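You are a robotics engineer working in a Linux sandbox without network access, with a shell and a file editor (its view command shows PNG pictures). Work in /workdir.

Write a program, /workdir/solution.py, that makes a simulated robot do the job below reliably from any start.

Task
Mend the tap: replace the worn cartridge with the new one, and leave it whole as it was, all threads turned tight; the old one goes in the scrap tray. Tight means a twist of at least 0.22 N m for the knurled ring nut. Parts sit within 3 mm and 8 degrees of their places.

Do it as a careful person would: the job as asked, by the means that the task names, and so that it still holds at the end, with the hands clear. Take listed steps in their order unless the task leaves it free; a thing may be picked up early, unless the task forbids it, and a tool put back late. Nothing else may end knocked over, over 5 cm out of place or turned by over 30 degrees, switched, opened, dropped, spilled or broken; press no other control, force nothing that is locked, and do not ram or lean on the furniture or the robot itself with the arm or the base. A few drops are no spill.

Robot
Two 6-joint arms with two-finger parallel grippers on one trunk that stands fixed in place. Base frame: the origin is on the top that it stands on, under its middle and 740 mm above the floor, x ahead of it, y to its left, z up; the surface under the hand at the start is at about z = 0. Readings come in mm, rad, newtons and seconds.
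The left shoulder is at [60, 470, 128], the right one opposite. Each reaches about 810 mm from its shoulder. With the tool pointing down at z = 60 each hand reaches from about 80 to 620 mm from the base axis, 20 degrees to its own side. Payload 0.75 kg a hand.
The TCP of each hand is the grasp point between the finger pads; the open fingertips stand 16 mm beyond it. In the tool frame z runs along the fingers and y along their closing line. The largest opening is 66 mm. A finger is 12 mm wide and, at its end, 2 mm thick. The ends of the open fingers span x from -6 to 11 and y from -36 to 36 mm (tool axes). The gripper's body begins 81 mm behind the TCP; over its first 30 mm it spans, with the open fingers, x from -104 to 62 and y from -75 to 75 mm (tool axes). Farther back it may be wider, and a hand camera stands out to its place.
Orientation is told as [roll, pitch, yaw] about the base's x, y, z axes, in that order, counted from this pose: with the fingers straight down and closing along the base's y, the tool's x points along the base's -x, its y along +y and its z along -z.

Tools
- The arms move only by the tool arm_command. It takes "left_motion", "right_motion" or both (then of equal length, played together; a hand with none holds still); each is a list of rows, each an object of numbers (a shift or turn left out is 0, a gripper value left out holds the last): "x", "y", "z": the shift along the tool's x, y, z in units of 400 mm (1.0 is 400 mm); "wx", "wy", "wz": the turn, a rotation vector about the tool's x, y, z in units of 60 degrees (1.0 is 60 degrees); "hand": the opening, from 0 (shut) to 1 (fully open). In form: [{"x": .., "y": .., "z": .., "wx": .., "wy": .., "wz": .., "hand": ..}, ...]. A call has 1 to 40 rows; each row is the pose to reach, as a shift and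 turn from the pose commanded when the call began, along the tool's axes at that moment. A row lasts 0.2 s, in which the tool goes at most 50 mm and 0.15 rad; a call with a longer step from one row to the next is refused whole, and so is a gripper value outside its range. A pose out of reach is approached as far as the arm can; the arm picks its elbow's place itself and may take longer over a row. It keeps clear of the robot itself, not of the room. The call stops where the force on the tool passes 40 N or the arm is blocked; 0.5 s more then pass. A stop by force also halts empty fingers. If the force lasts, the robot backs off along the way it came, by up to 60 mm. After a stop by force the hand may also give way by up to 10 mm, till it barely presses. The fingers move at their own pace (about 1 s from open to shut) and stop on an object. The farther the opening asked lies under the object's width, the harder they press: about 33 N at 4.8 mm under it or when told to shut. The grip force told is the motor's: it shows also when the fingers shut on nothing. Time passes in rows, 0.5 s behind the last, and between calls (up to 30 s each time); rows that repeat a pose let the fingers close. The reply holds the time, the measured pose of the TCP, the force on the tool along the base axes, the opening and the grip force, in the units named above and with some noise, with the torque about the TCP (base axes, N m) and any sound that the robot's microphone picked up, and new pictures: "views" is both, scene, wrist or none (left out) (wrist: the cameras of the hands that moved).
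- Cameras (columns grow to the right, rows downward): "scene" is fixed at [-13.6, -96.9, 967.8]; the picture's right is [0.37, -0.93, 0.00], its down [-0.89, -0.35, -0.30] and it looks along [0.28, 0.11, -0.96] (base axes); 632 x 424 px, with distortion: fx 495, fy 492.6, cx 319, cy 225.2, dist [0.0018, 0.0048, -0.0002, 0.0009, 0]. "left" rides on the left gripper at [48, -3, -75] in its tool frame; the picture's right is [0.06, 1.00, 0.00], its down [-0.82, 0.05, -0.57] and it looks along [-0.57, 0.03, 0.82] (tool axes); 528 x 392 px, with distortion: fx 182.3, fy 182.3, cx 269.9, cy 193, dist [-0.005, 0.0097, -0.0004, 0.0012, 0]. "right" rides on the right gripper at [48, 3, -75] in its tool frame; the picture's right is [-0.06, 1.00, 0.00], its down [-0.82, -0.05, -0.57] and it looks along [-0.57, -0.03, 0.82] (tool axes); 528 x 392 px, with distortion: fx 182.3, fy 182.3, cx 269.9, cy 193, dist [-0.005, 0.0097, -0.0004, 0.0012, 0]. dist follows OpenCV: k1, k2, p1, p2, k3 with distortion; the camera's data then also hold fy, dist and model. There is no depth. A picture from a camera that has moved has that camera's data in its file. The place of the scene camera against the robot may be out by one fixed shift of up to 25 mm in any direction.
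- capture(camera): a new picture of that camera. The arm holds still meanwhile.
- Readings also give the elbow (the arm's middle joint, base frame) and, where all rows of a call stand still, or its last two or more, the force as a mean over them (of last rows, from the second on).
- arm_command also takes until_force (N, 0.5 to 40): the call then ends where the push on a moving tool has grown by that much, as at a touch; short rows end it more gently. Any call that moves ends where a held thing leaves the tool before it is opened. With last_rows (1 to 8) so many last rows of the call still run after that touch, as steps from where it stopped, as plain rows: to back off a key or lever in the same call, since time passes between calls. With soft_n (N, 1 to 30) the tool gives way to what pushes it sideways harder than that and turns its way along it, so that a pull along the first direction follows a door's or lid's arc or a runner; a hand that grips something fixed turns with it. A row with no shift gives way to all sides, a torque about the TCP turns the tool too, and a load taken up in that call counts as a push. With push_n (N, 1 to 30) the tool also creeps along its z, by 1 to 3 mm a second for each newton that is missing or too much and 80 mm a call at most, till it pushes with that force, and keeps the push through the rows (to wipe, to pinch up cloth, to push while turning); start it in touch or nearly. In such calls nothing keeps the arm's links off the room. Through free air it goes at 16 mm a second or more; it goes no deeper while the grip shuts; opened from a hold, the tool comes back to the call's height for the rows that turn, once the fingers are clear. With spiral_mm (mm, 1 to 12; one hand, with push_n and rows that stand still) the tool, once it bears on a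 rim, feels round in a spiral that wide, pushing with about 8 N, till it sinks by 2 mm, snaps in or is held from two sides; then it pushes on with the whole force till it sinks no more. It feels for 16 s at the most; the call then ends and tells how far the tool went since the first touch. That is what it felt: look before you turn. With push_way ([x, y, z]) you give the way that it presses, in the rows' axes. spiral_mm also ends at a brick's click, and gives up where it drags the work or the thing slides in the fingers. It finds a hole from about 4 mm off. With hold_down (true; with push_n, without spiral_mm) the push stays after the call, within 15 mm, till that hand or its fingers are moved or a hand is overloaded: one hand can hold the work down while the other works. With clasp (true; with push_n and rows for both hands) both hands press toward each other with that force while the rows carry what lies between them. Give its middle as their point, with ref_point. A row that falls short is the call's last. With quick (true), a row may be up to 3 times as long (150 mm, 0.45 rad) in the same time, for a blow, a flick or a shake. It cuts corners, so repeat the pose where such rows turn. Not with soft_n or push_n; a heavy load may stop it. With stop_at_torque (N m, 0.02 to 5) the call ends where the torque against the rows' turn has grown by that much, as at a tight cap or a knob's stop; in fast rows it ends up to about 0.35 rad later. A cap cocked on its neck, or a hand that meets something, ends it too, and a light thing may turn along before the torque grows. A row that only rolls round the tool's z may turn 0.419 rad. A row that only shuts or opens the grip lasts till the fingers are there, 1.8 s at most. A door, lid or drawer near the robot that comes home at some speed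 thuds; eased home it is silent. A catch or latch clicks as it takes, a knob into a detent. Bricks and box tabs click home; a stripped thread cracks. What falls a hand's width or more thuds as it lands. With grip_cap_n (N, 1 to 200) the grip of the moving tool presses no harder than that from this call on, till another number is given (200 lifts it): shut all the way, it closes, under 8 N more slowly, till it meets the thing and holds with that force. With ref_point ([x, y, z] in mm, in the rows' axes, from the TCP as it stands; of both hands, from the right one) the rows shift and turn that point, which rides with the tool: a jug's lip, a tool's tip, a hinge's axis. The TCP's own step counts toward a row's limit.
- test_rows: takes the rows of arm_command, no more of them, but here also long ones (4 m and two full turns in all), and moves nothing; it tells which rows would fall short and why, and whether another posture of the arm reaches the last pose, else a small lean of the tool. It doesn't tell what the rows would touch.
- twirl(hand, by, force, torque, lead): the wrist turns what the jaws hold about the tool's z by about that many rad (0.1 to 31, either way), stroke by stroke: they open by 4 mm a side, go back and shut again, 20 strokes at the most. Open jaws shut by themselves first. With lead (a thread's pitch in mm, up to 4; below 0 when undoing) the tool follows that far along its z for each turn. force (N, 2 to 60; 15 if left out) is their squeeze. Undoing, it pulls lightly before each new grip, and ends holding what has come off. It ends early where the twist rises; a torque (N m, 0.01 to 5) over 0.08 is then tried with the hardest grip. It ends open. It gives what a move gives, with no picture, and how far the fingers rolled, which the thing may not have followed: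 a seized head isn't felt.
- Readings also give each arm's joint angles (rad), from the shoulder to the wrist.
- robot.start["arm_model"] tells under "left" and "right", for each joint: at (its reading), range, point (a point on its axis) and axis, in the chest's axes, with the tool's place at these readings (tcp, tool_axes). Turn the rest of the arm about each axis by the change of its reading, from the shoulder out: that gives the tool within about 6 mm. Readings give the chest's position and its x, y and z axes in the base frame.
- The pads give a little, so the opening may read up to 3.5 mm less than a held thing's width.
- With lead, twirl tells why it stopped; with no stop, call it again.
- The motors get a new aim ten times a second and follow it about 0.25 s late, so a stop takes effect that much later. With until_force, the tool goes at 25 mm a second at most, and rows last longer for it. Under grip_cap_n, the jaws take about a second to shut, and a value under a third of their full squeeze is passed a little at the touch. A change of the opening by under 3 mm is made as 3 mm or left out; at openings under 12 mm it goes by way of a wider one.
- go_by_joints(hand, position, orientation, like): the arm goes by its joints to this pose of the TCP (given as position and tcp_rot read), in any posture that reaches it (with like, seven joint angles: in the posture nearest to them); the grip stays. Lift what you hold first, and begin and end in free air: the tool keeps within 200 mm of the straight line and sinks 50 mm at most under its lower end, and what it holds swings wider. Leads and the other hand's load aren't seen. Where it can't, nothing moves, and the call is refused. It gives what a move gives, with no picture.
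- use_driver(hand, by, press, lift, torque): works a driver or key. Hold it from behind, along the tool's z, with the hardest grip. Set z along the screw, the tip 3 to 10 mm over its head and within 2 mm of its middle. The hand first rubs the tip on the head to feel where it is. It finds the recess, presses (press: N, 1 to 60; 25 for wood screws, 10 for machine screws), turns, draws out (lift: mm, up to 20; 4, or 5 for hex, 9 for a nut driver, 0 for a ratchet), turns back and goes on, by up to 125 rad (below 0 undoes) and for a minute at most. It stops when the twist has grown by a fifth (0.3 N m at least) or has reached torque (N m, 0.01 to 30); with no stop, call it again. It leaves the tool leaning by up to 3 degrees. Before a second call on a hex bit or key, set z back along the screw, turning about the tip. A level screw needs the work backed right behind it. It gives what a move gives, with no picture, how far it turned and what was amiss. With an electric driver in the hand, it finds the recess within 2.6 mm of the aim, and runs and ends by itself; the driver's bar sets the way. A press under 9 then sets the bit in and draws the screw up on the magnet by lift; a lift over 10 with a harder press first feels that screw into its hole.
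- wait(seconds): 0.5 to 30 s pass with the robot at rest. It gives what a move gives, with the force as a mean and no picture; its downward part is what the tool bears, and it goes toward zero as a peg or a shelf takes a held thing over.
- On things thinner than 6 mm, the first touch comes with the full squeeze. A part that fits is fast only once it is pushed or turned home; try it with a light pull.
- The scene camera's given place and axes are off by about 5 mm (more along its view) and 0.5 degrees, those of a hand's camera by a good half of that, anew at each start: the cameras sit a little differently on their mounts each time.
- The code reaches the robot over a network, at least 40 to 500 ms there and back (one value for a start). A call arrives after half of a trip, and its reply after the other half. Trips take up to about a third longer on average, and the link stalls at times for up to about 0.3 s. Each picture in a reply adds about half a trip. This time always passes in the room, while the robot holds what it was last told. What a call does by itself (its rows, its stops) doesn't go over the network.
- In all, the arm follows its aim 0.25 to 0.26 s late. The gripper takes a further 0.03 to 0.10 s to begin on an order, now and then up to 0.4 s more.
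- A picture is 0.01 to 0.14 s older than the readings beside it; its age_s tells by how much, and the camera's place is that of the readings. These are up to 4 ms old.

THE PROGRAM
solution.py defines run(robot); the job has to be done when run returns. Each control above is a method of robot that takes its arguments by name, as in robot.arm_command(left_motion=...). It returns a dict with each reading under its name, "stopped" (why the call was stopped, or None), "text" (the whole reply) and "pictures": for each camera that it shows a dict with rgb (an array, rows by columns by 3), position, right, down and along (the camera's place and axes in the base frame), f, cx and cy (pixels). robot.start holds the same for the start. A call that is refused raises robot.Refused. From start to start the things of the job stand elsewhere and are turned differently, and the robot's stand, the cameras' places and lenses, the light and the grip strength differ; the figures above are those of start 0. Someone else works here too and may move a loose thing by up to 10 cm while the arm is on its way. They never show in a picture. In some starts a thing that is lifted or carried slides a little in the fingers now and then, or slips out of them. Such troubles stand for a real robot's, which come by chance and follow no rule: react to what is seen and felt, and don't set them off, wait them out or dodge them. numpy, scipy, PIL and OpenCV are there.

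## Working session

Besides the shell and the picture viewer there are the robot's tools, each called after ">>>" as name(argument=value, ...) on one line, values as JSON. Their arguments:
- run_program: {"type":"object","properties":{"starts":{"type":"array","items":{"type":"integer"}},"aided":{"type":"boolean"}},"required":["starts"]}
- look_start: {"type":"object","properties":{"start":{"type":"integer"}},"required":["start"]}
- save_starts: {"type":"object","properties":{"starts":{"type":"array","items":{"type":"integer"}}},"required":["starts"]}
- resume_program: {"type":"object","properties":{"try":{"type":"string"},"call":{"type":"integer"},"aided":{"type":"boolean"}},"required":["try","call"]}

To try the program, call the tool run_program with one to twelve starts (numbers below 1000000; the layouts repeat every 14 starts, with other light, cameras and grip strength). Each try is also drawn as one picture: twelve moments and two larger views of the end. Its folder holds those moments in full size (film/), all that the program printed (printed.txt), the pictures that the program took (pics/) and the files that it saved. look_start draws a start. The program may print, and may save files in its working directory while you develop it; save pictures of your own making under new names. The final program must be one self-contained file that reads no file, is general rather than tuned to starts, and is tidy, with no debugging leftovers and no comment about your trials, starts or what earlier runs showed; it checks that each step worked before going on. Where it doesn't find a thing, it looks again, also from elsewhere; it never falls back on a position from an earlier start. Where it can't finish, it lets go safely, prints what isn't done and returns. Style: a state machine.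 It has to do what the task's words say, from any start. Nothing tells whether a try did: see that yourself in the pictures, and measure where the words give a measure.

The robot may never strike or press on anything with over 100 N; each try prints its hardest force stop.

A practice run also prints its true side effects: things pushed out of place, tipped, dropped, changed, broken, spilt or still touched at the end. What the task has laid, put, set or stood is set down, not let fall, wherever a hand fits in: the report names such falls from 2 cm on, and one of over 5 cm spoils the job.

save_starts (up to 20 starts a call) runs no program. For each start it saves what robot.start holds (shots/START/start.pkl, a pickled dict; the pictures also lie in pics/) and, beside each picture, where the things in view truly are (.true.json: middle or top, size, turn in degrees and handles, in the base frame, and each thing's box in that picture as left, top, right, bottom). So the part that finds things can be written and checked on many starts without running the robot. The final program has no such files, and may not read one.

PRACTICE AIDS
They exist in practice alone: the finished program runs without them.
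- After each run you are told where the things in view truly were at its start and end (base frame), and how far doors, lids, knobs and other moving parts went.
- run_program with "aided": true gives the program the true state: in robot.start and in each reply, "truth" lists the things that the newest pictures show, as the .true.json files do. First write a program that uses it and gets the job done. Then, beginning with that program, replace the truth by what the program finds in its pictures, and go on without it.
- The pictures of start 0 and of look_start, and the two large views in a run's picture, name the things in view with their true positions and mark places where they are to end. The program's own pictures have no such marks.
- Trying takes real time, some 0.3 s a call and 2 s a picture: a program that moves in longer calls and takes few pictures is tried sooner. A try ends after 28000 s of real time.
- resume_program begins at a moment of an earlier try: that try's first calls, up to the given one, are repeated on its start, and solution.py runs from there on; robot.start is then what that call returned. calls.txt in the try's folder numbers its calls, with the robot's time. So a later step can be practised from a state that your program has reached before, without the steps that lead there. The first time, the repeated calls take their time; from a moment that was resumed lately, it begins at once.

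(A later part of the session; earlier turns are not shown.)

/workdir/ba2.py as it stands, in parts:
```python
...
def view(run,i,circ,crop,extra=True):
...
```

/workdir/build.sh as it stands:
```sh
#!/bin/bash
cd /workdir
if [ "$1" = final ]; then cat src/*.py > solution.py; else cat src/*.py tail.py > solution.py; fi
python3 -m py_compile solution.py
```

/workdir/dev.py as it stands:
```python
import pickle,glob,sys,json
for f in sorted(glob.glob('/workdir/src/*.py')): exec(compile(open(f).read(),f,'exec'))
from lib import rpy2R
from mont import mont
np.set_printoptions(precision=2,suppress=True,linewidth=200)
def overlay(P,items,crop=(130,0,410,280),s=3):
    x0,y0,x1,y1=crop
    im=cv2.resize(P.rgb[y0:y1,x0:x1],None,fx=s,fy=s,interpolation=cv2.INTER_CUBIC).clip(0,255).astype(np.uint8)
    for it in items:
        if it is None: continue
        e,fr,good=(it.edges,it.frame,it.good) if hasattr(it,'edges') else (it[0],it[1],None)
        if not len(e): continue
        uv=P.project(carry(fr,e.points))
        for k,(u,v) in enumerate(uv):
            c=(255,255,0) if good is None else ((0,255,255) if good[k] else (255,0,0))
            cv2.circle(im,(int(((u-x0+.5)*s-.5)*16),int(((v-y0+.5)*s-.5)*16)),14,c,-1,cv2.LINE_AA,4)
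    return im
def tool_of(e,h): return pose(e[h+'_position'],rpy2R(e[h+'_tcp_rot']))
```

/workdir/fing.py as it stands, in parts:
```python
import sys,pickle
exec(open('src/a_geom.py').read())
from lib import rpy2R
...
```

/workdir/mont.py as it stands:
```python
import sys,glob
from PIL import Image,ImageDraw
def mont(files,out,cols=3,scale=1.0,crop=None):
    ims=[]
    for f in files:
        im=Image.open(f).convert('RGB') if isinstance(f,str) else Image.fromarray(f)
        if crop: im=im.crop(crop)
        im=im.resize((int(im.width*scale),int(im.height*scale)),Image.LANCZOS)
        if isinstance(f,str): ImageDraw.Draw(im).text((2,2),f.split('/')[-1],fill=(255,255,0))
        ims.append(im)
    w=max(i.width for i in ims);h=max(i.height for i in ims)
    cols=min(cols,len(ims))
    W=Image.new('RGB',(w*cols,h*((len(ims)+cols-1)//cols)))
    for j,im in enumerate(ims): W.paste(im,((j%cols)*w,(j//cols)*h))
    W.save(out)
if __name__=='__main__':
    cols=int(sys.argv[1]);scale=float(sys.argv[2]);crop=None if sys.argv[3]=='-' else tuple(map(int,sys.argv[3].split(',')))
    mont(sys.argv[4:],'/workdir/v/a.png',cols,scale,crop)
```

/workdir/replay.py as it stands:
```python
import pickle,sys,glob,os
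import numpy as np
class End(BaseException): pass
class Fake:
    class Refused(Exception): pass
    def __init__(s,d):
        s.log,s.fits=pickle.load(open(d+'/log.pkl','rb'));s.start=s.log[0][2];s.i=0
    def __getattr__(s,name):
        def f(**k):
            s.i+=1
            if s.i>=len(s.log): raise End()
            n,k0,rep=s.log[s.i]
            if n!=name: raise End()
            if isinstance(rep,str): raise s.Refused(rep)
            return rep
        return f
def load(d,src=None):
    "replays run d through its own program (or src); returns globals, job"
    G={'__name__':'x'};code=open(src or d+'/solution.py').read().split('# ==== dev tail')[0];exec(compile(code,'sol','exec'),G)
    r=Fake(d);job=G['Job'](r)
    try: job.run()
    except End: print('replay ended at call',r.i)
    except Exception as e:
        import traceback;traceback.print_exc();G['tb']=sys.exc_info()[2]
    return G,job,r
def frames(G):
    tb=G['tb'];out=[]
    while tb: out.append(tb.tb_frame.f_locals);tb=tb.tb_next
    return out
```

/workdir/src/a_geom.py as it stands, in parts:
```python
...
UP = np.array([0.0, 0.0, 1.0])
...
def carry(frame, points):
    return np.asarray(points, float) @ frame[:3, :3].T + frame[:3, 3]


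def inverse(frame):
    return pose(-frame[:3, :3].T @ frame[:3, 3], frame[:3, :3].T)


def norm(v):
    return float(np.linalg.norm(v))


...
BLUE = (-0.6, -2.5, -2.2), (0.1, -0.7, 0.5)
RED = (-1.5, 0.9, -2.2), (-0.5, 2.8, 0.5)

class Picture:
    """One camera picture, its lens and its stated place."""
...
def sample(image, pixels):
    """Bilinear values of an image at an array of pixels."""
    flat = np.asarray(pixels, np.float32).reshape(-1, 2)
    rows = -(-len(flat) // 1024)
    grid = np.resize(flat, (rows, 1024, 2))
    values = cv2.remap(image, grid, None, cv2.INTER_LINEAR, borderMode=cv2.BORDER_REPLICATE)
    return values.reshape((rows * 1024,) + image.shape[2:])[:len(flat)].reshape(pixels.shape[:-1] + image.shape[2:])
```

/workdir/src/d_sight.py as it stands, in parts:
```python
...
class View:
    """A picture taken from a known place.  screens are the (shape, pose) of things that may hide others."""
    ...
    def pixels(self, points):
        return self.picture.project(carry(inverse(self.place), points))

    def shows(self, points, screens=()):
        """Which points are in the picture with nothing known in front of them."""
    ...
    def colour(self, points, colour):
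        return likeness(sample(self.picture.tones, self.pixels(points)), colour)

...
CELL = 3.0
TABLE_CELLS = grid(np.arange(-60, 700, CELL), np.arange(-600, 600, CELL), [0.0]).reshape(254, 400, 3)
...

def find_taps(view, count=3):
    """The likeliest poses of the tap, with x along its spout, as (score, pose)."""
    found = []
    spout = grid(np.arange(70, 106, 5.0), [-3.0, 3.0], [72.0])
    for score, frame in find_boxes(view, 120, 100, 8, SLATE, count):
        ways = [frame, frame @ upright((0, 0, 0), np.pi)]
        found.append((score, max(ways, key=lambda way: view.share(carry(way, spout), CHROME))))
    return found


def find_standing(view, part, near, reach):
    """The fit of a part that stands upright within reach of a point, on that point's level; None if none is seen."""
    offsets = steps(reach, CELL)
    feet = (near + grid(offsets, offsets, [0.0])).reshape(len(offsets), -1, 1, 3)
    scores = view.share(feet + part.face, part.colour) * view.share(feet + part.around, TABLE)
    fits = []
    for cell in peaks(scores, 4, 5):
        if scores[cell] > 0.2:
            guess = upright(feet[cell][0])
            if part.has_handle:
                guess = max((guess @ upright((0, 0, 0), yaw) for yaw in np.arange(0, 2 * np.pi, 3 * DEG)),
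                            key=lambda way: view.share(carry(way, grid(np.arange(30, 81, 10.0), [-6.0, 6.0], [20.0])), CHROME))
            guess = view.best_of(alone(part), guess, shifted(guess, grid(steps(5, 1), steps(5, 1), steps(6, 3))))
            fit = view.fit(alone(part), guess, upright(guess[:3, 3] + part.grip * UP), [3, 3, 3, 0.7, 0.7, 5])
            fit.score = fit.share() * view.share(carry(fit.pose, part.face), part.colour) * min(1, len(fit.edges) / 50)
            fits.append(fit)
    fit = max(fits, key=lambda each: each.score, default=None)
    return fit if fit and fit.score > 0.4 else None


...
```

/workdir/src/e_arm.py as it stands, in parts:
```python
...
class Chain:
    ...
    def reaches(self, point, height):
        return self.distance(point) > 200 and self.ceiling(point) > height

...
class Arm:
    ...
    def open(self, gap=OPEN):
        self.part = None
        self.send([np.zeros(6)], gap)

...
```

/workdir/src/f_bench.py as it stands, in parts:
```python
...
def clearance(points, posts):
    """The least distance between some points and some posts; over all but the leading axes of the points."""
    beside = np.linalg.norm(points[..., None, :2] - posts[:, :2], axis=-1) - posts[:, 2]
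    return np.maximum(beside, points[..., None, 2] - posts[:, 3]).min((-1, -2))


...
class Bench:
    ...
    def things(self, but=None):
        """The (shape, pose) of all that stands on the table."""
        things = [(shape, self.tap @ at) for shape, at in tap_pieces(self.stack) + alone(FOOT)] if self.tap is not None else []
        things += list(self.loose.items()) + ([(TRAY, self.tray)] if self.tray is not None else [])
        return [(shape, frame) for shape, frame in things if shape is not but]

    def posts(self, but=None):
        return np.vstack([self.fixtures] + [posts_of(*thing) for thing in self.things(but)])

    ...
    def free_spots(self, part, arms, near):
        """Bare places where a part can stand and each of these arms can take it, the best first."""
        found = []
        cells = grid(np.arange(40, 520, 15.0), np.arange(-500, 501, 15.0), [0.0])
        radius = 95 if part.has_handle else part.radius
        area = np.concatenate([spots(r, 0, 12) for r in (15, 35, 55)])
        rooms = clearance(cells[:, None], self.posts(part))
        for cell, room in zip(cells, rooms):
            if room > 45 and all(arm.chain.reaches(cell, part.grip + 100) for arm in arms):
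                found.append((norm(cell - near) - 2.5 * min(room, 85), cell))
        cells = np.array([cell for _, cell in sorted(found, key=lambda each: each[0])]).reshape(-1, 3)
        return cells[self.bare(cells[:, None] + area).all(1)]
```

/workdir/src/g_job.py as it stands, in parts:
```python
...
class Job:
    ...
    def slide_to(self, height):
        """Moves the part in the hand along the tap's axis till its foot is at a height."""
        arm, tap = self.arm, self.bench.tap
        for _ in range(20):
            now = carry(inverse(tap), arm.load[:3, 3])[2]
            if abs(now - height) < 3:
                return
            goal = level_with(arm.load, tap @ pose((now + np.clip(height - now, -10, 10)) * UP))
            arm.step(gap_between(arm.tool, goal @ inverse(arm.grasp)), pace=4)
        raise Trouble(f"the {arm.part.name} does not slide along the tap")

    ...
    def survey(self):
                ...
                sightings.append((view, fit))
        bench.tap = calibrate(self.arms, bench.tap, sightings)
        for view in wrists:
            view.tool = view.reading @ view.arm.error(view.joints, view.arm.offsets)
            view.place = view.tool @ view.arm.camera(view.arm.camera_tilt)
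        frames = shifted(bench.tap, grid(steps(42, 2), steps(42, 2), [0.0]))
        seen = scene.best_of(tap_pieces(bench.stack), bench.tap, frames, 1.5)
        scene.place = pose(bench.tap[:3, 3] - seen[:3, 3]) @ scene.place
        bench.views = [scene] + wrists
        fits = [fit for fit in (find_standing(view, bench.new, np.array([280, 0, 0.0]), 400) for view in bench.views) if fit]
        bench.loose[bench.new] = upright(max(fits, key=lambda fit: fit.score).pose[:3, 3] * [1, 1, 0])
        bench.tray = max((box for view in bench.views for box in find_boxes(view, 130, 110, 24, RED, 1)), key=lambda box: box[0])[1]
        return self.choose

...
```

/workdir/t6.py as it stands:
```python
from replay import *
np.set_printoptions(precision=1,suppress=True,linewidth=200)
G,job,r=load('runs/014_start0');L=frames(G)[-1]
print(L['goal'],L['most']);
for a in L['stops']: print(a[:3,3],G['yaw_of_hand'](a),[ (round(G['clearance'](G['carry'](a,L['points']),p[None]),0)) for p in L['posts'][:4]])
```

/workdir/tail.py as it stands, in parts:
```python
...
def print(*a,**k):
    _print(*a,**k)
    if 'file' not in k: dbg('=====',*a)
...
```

```bash
cd /workdir; ls runs; grep -v truth runs/014_start0/debug.txt | cut -c1-260; python3 t6.py
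```

```text
002_start1
003_start0
004_start0
004_start4
005_start0
006_start0
007_start0
008_start0
012_start0
012_start4
013_start1
013_start13
013_start2
013_start28
013_start4
013_start46
013_start6
013_start9
014_start0
=====    0.0 s  survey 
1 3.5 go<stand_aside<survey l 14 [ 52.9 233.5  -7.4] 90  | [221.6 329.7 301.5] -90  F [ 4.  -2.5  3. ] Tz 0.01 gap 66.0  
2 6.6 go<stand_aside<survey r 13 [  93.4 -166.2   -7.9] -90  | [ 221.8 -326.5  301. ] 90  F [4.  4.8 3. ] Tz 0.0 gap 66.0  
3 capture {'camera': 'scene'} scene_view<survey
4 7.5 look<survey l 1 [0. 0. 0.] 0  | [220.6 330.7 301.2] -90  F [ 2.  -3.4  2.9] Tz 0.01 gap 66.0  
5 8.3 look<survey r 1 [0. 0. 0.] 0  | [ 221.3 -327.4  300.5] 90  F [3.5 3.4 3.8] Tz -0.01 gap 66.0  
       fit_tap_afresh [] [201.5  42.8   5.2] lean [0.8 1.3] yaw -91.3 share [0.98, 0.23, 0.91, 0.9] 326 rise 0 score 0.0
       fit_tap_afresh [] [187.3  21.4 -26. ] lean [1.8 4.5] yaw -86.3 share [1.0, 0.57, 0.79, 0.86] 290 rise 0 score 0.0
6 13.4 go<survey l 15 [-287.7  -18.3   43.7] -89  | [204.3  44.5 257.8] -1  F [-4.2 10.  -5.7] Tz 0.01 gap 66.0  
7 14.2 look<survey l 1 [0. 0. 0.] 0  | [204.3  44.3 258. ] -1  F [-2.9  8.7 -4.6] Tz -0.05 gap 66.0  
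       fit_tap_afresh [] [208.8  51.2   0.8] lean [ 1.4 -0. ] yaw -91.2 share [0.98, 0.09, 0.79, 0.78] 285 rise 0 score 0.0
8 16.7 go<survey l 6 [-10.4   6.5  42.1] -33  | [215.4  46.5 207.8] 31 tcp@tap [  4.2  -4.2 207.8] [-1.1 -0.4] F [  3.6 -13.2   3.7] Tz -0.02 gap 66.0  
9 17.4 look<survey l 1 [0. 0. 0.] 0  | [215.4  46.6 207.9] 31 tcp@tap [  4.1  -4.2 207.9] [-1.1 -0.4] F [  4.9 -12.2   2.9] Tz -0.02 gap 66.0  
10 19.4 go<survey l 6 [-6.   1.9 -6. ] 30  | [221.2  52.6 214.4] 2 tcp@tap [ -0.7   0.8 214.4] [0. 0.] F [ 3.3 -8.9  1.3] Tz 0.02 gap 66.0  
11 20.1 look<survey l 1 [0. 0. 0.] 0  | [221.6  52.3 214.4] 1 tcp@tap [ -0.4   1.2 214.4] [ 0.2 -0.1] F [  3.7 -11.3   2.5] Tz -0.01 gap 66.0  
12 23.5 go<survey l 13 [ 1.3 -0.3 -0.2] 92  | [221.3  54.7 215.3] -90 tcp@tap [ -2.8   1.4 215.3] [-0.3  0.2] F [-1.2  3.4 -5.2] Tz 0.0 gap 66.0  
13 24.2 look<survey l 1 [0. 0. 0.] 0  | [221.2  54.7 215.5] -90 tcp@tap [ -2.8   1.3 215.5] [-0.3  0.2] F [-0.8  2.9 -4.1] Tz -0.01 gap 66.0  
       fit_tap_afresh [] [201.5  42.8   5.2] lean [0.8 1.3] yaw -91.3 share [0.98, 0.23, 0.91, 0.9] 326 rise 0 score 0.0
       fit_tap_afresh [] [187.3  21.4 -26. ] lean [1.8 4.5] yaw -86.3 share [1.0, 0.57, 0.79, 0.86] 290 rise 0 score 0.0
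       find_standing ['new cartridge'] [328.    0.8   6.1] lean [-0.4  0.1] yaw -0.0 share [0.89] 152 rise 0 score 0.67
       find_standing ['new cartridge'] [325.8  13.9   9.9] lean [-0.1  0. ] yaw 0.1 share [0.81] 140 rise 0 score 0.65
       find_standing ['new cartridge'] [324.5 -14.7   6. ] lean [-0. -0.] yaw -0.0 share [0.56] 140 rise 0 score 0.53
=====   24.2 s  choose 
=====   24.2 s  take_off lever
14 30.6 go<travel<view_tap<take_off l 6 [-2.6 -0.9 30.3] 0  | [220.3  50.9 190.3] -90 tcp@tap [  1.4   1.2 190.3] [0.8 0.3] F [ 2.5 -5.5  3.8] Tz 0.0 gap 66.0  
15 31.4 look<view_tap<take_off l 1 [0. 0. 0.] 0  | [220.3  50.9 190.1] -90 tcp@tap [  1.4   1.2 190.1] [0.8 0.3] F [ 1.4 -5.5  2.9] Tz 0.03 gap 66.0  
       sight_tap [] [219.1  52.6   0.7] lean [-0.1 -0. ] yaw -89.6 share [0.96, 0.0, 0.9] 111 rise 0 score 0.0
       fit_on_tap ['lever'] [218.9  52.6 124.1] lean [-0.1 -0.2] yaw -89.3 share [0.86] 162 rise -0.64 score 0.0
       sight_tap [] [219.2  52.6   0.4] lean [-0.1 -0. ] yaw -89.4 share [0.93, 0.0, 0.83, 0.86] 273 rise 0 score 0.0
       fit_on_tap ['lever'] [218.9  52.7 124.2] lean [-0.2 -0.3] yaw -89.3 share [0.89] 162 rise -0.15 score 0.0
16 32.9 go<take_hold<take_off l 3 [ 1.  -0.8 37.9] -1  | [218.4  50.1 156.8] -90 tcp@tap [  2.4  -0.4 156.4] [0.3 0. ] F [ 1.5 -1.1  4.1] Tz -0.01 gap 66.0  
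17 33.8 step<settle<take_hold<take_off l 2 [ 1.4  2.  16.3] -1  | [218.3  52.4 141.1] -89 tcp@tap [  0.2  -0.6 140.8] [-0.4  0.1] F [ 0.7 -0.8  3.6] Tz 0.01 gap 66.0  
18 34.6 step<settle<take_hold<take_off l 1 [-1.8  1.1 -2.9] 0  | [218.   51.5 139.3] -89 tcp@tap [  1.1  -0.9 138.9] [-0.8 -0.1] F [-2.8  7.1 -2.4] Tz -0.03 gap 66.0  
19 35.5 step<settle<take_hold<take_off l 2 [ -0.1   0.5 -10.8] 0  | [217.8  51.  140.4] -89 tcp@tap [  1.5  -1.1 140. ] [-0.6 -0.2] F [ 2.  -5.2 -1.3] Tz 0.02 gap 66.0  
20 36.3 step<settle<take_hold<take_off l 1 [-0.1  1.9 -2.8] 0  | [218.5  50.5 142.7] -89 tcp@tap [  2.   -0.4 142.3] [-0.2 -0.1] F [ 1.  -4.5 -1.9] Tz 0.01 gap 66.0  
21 37.9 close_on<take_hold<take_off l 1 [0. 0. 0.] 0  | [219.   50.7 142.9] -90 tcp@tap [  1.8   0.1 142.5] [-0.2 -0.1] F [-0.5 -0.9 -2.5] Tz 0.04 gap 41.2  
=====   37.9 s  lift_off lever
22 39.1 step<slide_to<lift_off l 3 [ -0.2  -1.6 -10.4] 0  | [218.9  51.7 145.4] -90 part@tap [ -1.2   0.  126.4] [0.5 0. ] F [ -1.5   3.5 -21.1] Tz 0.02 gap 41.2  
23 40.2 step<slide_to<lift_off l 3 [ -1.   -0.3 -10. ] 0  | [219.1  51.4 158.9] -90 part@tap [ -0.8   0.2 139.8] [0.2 0.2] F [-0.8  0.8 -6.8] Tz 0.03 gap 41.2  heard: pop
24 41.6 step<slide_to<lift_off l 4 [ -2.1  -1.2 -13.4] 0  | [219.8  50.3 174.9] -90 part@tap [  0.7   1.  155.8] [-0.8 -0.1] F [ 0.5 -2.2 -5.5] Tz 0.02 gap 41.2  
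25 43.0 step<slide_to<lift_off l 4 [ 1.9 -1.2 12.9] 0  | [219.8  51.2 175. ] -90 part@tap [ -0.5   1.2 155.9] [-0.3 -0.5] F [-2.5  8.  -3.6] Tz 0.02 gap 41.2  
26 43.9 step<slide_to<lift_off l 2 [-0.3 -0.3  4.8] 0  | [218.1  50.2 172.6] -90 part@tap [  0.5  -0.7 153.5] [-0.3 -0.2] F [-0.6  1.   1.1] Tz -0.03 gap 41.2  
=====   43.9 s  deliver lever
=====   43.9 s  park lever
===== all last):
  File "solution.py", line 1402, in run
    _JOB[0]=Job(_Proxy(robot));_JOB[0].run()
                               ~~~~~~~~~~~^^
  File "solution.py", line 1012, in run
    state = state()
  File "solution.py", line 1239, in park
    self.travel(pose(60 * UP) @ frame @ inverse(arm.grasp))
    ~~~~~~~~~~~^^^^^^^^^^^^^^^^^^^^^^^^^^^^^^^^^^^^^^^^^^^^
  File "solution.py", line 1017, in travel
    self.arm.go(*self.bench.route(self.arm, goal, but), pace=30 if self.arm.part else 45)
                 ~~~~~~~~~~~~~~~~^^^^^^^^^^^^^^^^^^^^^
  File "solution.py", line 953, in route
    raise Trouble("there is no free way for the hand")
<run_path>.Trouble: there is no free way for the hand

===== cpu 8
   0.0 s  survey 
  24.2 s  choose 
  24.2 s  take_off lever
  37.9 s  lift_off lever
  43.9 s  deliver lever
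  43.9 s  park lever
[[  1.   -0.2   0.   83.2]
 [ -0.2  -1.    0.  115.3]
 [ -0.   -0.   -1.   78.7]
 [  0.    0.    0.    1. ]] -2.370492504286556
[218.1  50.2 317.5] -1.5629523678697985 [np.float64(249.0), np.float64(124.0), np.float64(258.0), np.float64(304.0)]
[174.7  71.2 318.7] -2.1245966571186097 [np.float64(250.0), np.float64(40.0), np.float64(242.0), np.float64(312.0)]
[126.5  94.4 318.7] -2.7644009383333983 [np.float64(250.0), np.float64(28.0), np.float64(219.0), np.float64(336.0)]
[ 83.2 115.3 318.7] 2.9271187584857317 [np.float64(250.0), np.float64(28.0), np.float64(200.0), np.float64(383.0)]Traceback (most recent call last):
  File "/workdir/replay.py", line 21, in load
    try: job.run()
         ~~~~~~~^^
  File "sol", line 1012, in run
  File "sol", line 1239, in park
  File "sol", line 1017, in travel
  File "sol", line 953, in route
x.Trouble: there is no free way for the hand
```

View /workdir/start0/pics/000_scene.png

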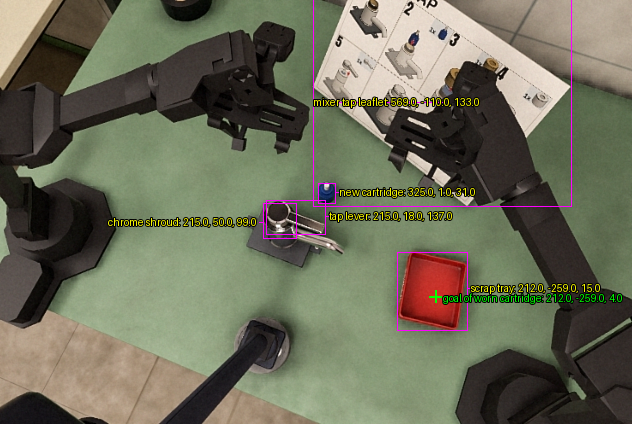

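```bash
cd /workdir; cat > t7.py <<'E'
from dev import *
import json
ims=[]
PAPER=(-0.45,-0.3,-0.1),(-0.1,0.5,1.5)
for s in list(range(14))+[28,46,51,60,66,70]:
    st=pickle.load(open(f'shots/{s}/start.pkl','rb'))
    P=Picture(st['pictures']['scene']);V=View(P,P.place)
    tr=json.load(open(glob.glob(f'shots/{s}/pics/*scene.true.json')[0])) if glob.glob(f'shots/{s}/pics/*scene.true.json') else None
    light=V.shows(TABLE_CELLS)&(V.colour(TABLE_CELLS,PAPER)>0.5)
    l2=ndimage.binary_opening(ndimage.binary_closing(light,iterations=6),iterations=14)
    im=sample(P.rgb,V.pixels(TABLE_CELLS)).clip(0,255).astype(np.uint8)
    im[l2&~ndimage.binary_erosion(l2)]=(255,0,255)
    ims.append(np.ascontiguousarray(im[::-1,::-1]))
    if s<14 and tr:
        t=tr if isinstance(tr,list) else tr.get('things',tr)
        for x in t:
            if 'leaf' in x['name']: print(s,x)
mont(ims,'v/a.png',4,1.0)
E
python3 t7.py; ls shots/0 shots/0/pics
```

```text
0 {'name': 'mixer tap leaflet', 'centre': [569.0, -110.0, 133.0], 'size': [420.0, 193.0, 265.0], 'yaw': -110.0, 'tilt': 0, 'foot_top_z': [0.0, 265.0], 'box': [313, -1, 571, 206]}
1 {'name': 'mixer tap leaflet', 'centre': [412.0, -135.0, 133.0], 'size': [420.0, 193.0, 265.0], 'yaw': -75.0, 'tilt': 0, 'foot_top_z': [0.0, 265.0], 'box': [208, 0, 477, 177]}
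2 {'name': 'mixer tap leaflet', 'centre': [359.0, -207.0, 133.0], 'size': [420.0, 193.0, 265.0], 'yaw': -106.0, 'tilt': 0, 'foot_top_z': [0.0, 265.0], 'box': [382, 64, 646, 366]}
3 {'name': 'mixer tap leaflet', 'centre': [584.0, -137.0, 133.0], 'size': [420.0, 193.0, 265.0], 'yaw': -100.0, 'tilt': 0, 'foot_top_z': [0.0, 265.0], 'box': [302, 28, 497, 165]}
5 {'name': 'mixer tap leaflet', 'centre': [471.0, -168.0, 133.0], 'size': [420.0, 193.0, 265.0], 'yaw': -89.0, 'tilt': 0, 'foot_top_z': [0.0, 265.0], 'box': [286, 39, 494, 185]}
6 {'name': 'mixer tap leaflet', 'centre': [484.0, -307.0, 133.0], 'size': [420.0, 193.0, 265.0], 'yaw': -87.0, 'tilt': 0, 'foot_top_z': [0.0, 265.0], 'box': [271, 104, 442, 290]}
7 {'name': 'mixer tap leaflet', 'centre': [536.0, -167.0, 133.0], 'size': [420.0, 193.0, 265.0], 'yaw': -90.0, 'tilt': 0, 'foot_top_z': [0.0, 265.0], 'box': [289, 26, 493, 171]}
8 {'name': 'mixer tap leaflet', 'centre': [453.0, -174.0, 133.0], 'size': [420.0, 193.0, 265.0], 'yaw': -97.0, 'tilt': 0, 'foot_top_z': [0.0, 265.0], 'box': [274, 0, 552, 182]}
9 {'name': 'mixer tap leaflet', 'centre': [417.0, -116.0, 133.0], 'size': [420.0, 193.0, 265.0], 'yaw': -84.0, 'tilt': 0, 'foot_top_z': [0.0, 265.0], 'box': [327, 17, 606, 282]}
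11 {'name': 'mixer tap leaflet', 'centre': [510.0, -324.0, 133.0], 'size': [420.0, 193.0, 265.0], 'yaw': -86.0, 'tilt': 0, 'foot_top_z': [0.0, 265.0], 'box': [107, 83, 285, 290]}
12 {'name': 'mixer tap leaflet', 'centre': [503.0, -182.0, 133.0], 'size': [420.0, 193.0, 265.0], 'yaw': -94.0, 'tilt': 0, 'foot_top_z': [0.0, 265.0], 'box': [131, 78, 379, 303]}
13 {'name': 'mixer tap leaflet', 'centre': [615.0, -121.0, 133.0], 'size': [420.0, 193.0, 265.0], 'yaw': -81.0, 'tilt': 0, 'foot_top_z': [0.0, 265.0], 'box': [143, 113, 322, 281]}
shots/0:
pics
start.pkl

shots/0/pics:
000_left.json
000_left.png
000_left.true.json
000_right.json
000_right.png
000_right.true.json
000_scene.json
000_scene.png
000_scene.true.json
```

View /workdir/v/a.png

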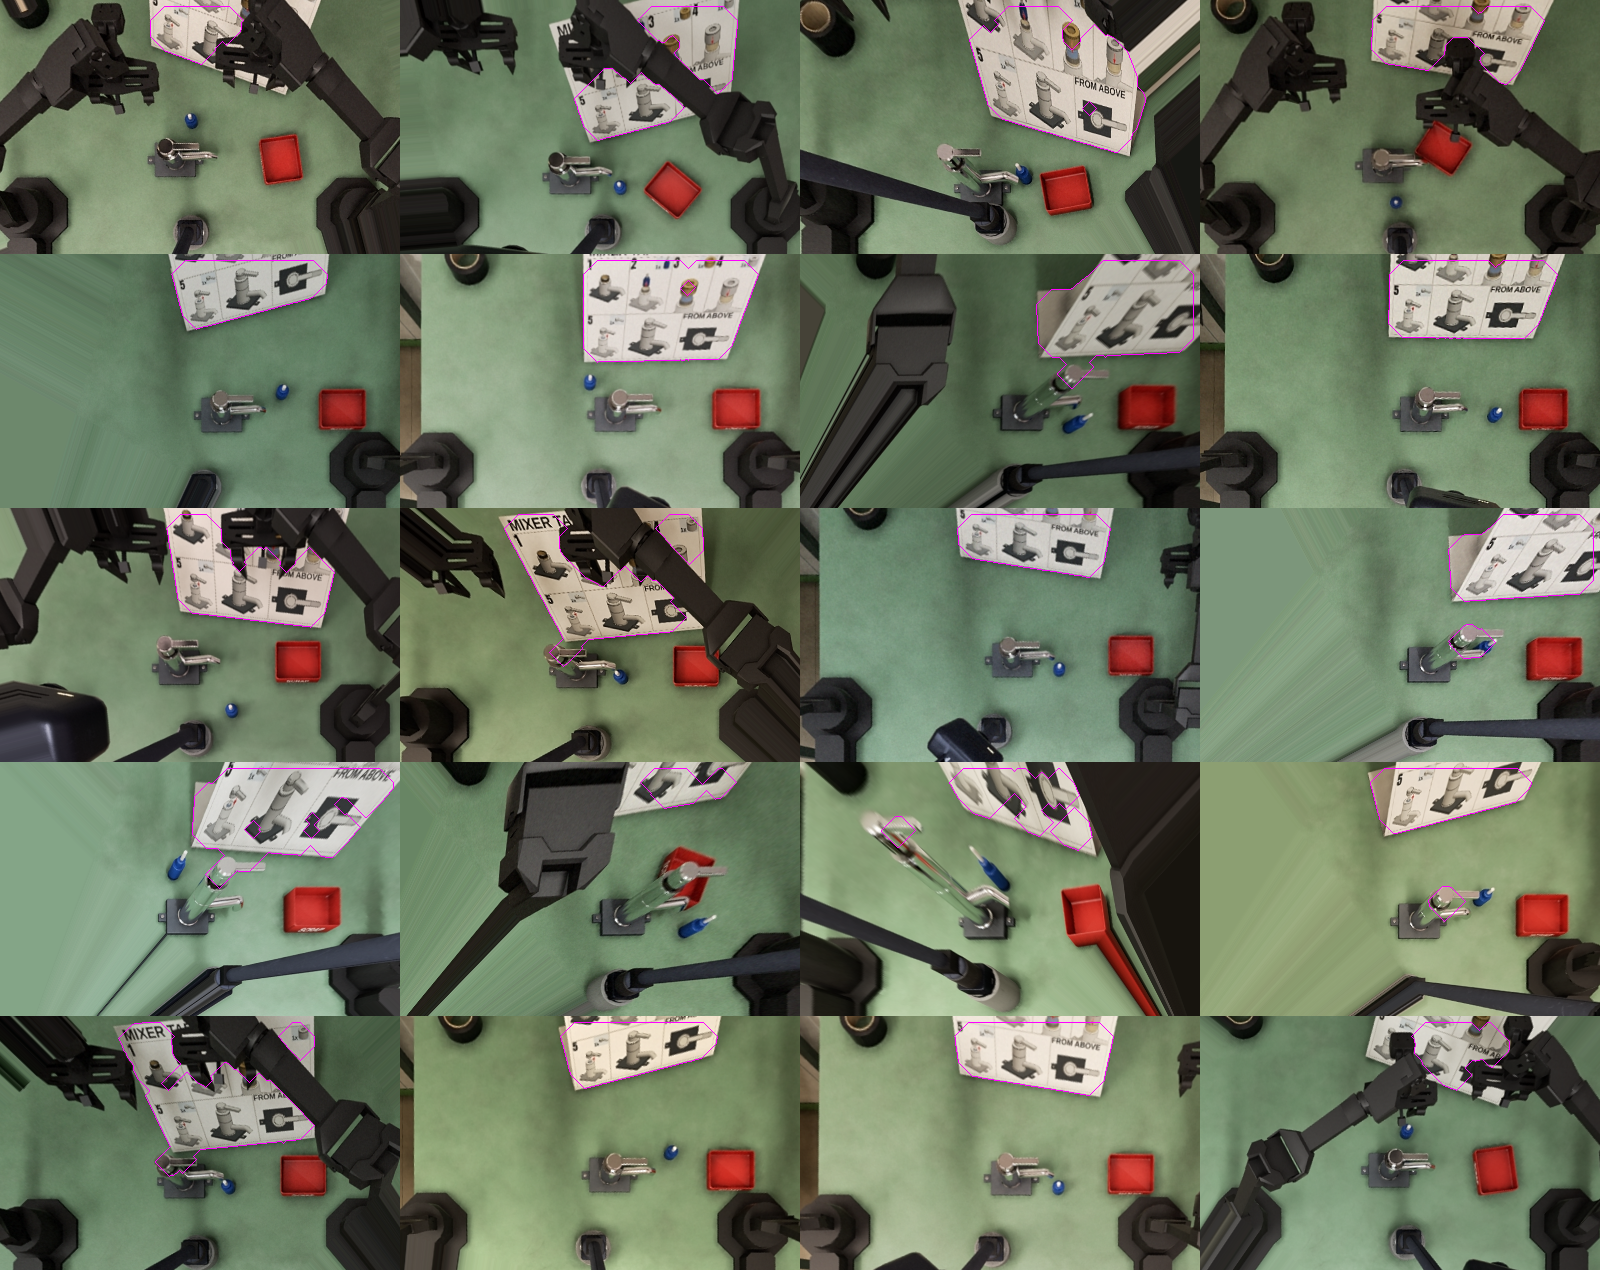

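```bash
cd /workdir; python3 - <<'E'
import re
def sub(f,a,b,c=1):
    s=open(f).read();assert a in s,(f,a);open(f,'w').write(s.replace(a,b,c))
sub('src/a_geom.py',"RED = (-1.5","PAPER = (-0.45, -0.3, -0.1), (-0.1, 0.5, 1.5)\nRED = (-1.5")
s=open('src/d_sight.py').read()
i=s.index('def find_taps');j=s.index('def find_standing')
s=s[:i]+'''def find_leaflet(view):
    """Posts (x, y, radius, top) that cover the leaflet, which leans back from its lower edge."""
    light = view.shows(TABLE_CELLS) & (view.colour(TABLE_CELLS, PAPER) > 0.5)
    labels, _ = ndimage.label(ndimage.binary_closing(ndimage.binary_opening(light, iterations=2), iterations=5))
    sizes = np.r_[0, np.bincount(labels.ravel())[1:]]
    if sizes.max() * CELL ** 2 < 100 ** 2:
        return []
    hull = cv2.convexHull(cv2.findNonZero(np.uint8(labels == sizes.argmax())))
    sheet = cv2.fillConvexPoly(np.zeros(light.shape, np.uint8), hull, 1)
    edge = TABLE_CELLS[sheet.argmax(0), np.arange(sheet.shape[1])][sheet.any(0)]
    return [(x + depth, y, 12, 20 + 2 * depth) for x, y, _ in edge[np.linspace(0, len(edge) - 1, 24).astype(int)]
            for depth in range(10, 140, 20)]


'''+s[j:]
open('src/d_sight.py','w').write(s)
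sub('src/g_job.py',"        bench.views = [scene] + wrists\n","        bench.views = [scene] + wrists\n        scene.screens = bench.things()\n        bench.fixtures += find_leaflet(scene)\n")
sub('src/f_bench.py','''        radius = 95 if part.has_handle else part.radius
''','')
sub('src/f_bench.py','''        for cell, room in zip(cells, rooms):
            if room > 45 and all(arm.chain.reaches(cell, part.grip + 100) for arm in arms):
                found.append((norm(cell - near) - 2.5 * min(room, 85), cell))
''','''        headrooms = clearance(cells[:, None] + 110 * UP, self.posts(part)[self.posts(part)[:, 3] > 110] + [0, 0, 0, 100])
        for cell, room, headroom in zip(cells, rooms, headrooms):
            if room > 45 and all(arm.chain.reaches(cell, part.grip + 100) for arm in arms):
                found.append((norm(cell - near) - 2.5 * min(room, 85) - 1.5 * min(headroom, 135), cell))
''')
sub('src/g_job.py','''            if abs(now - height) < 3:
                return
''','''            if (now - height) * way > -3:
                return
''')
sub('src/g_job.py','''        arm, tap = self.arm, self.bench.tap
        for _ in range(20):
''','''        arm, tap = self.arm, self.bench.tap
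        way = np.sign(height - carry(inverse(tap), arm.load[:3, 3])[2])
        for _ in range(20):
''')
E
sed -i 's/^        if rep.get(.truth.): dbg.*$//' tail.py; grep -n "truth" tail.py | cut -c1-150; ./build.sh
```

```text
21:            for t in rep.get('truth') or []:
36:            if rep.get('truth'): dbg('      truth',[(t['name'][:9],t['centre'],t['yaw'],t['tilt']) for t in rep['truth'] if 'centre' in t and 'leaf
```

>>> run_program(starts=[0], aided=true)

```text
start 0: the program ran to its end; ended at 237 s after 140 calls; force stops 0; side effects: mixer worn is still touched; picture: runs/015_start0/film.png
truly, at the start (base frame, mm): new cartridge middle [325.0, 1.0, 31.0], turned 120.0 degrees; chrome shroud middle [215.0, 50.0, 99.0], turned -90.0 degrees; tap lever middle [215.0, 18.0, 137.0], turned -90.0 degrees; scrap tray top [212.0, -259.0, 4.0], turned -172.0 degrees; scrap tray middle [212.0, -259.0, 15.0], turned -172.0 degrees; mixer tap leaflet middle [569.0, -110.0, 133.0], turned -110.0 degrees
truly, at the end (base frame, mm): new cartridge middle [325.0, 1.0, 31.0], turned 120.0 degrees; knurled ring nut middle [246.0, 216.0, 14.0], turned 52.0 degrees; chrome shroud middle [95.0, 156.0, 21.0], turned -99.0 degrees; tap lever middle [353.0, 107.0, 13.0], turned -87.0 degrees; worn cartridge middle [210.0, -258.0, 35.0], turned -117.0 degrees; scrap tray top [212.0, -259.0, 4.0], turned -172.0 degrees; scrap tray middle [212.0, -259.0, 15.0], turned -172.0 degrees; mixer tap leaflet middle [569.0, -110.0, 133.0], turned -110.0 degrees
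   0.0 s  survey 
  24.4 s  choose 
  24.4 s  take_off lever
  44.2 s  lift_off lever
  48.0 s  deliver lever
  48.0 s  park lever
  60.6 s  choose lever
  60.6 s  take_off shroud
  69.2 s  lift_off shroud
  77.9 s  deliver shroud
  77.9 s  park shroud
  90.2 s  choose shroud
  90.2 s  unscrew ring nut
 161.8 s  lift_off ring nut
 168.2 s  deliver ring nut
 168.2 s  park ring nut
 180.2 s  choose ring nut
 180.2 s  take_off worn cartridge
 192.7 s  lift_off worn cartridge
 196.8 s  deliver worn cartridge
 196.8 s  park worn cartridge
 209.4 s  choose worn cartridge
 209.4 s  fetch worn cartridge
 224.4 s  deliver worn cartridge
 224.4 s  scrap worn cartridge
Traceback (most recent call last):
  File "solution.py", line 1410, in run
    _JOB[0]=Job(_Proxy(robot));_JOB[0].run()
                               ~~~~~~~~~~~^^
  File "solution.py", line 1017, in run
    state = state()
  File "solution.py", line 1288, in scrap
    self.set_down(frame)
    ~~~~~~~~~~~~~^^^^^^^
  File "solution.py", line 1116, in set_down
    raise Trouble(f"the {arm.part.name} met something before it was down")
<run_path>.Trouble: the worn cartridge met something before it was down

cpu 18
```

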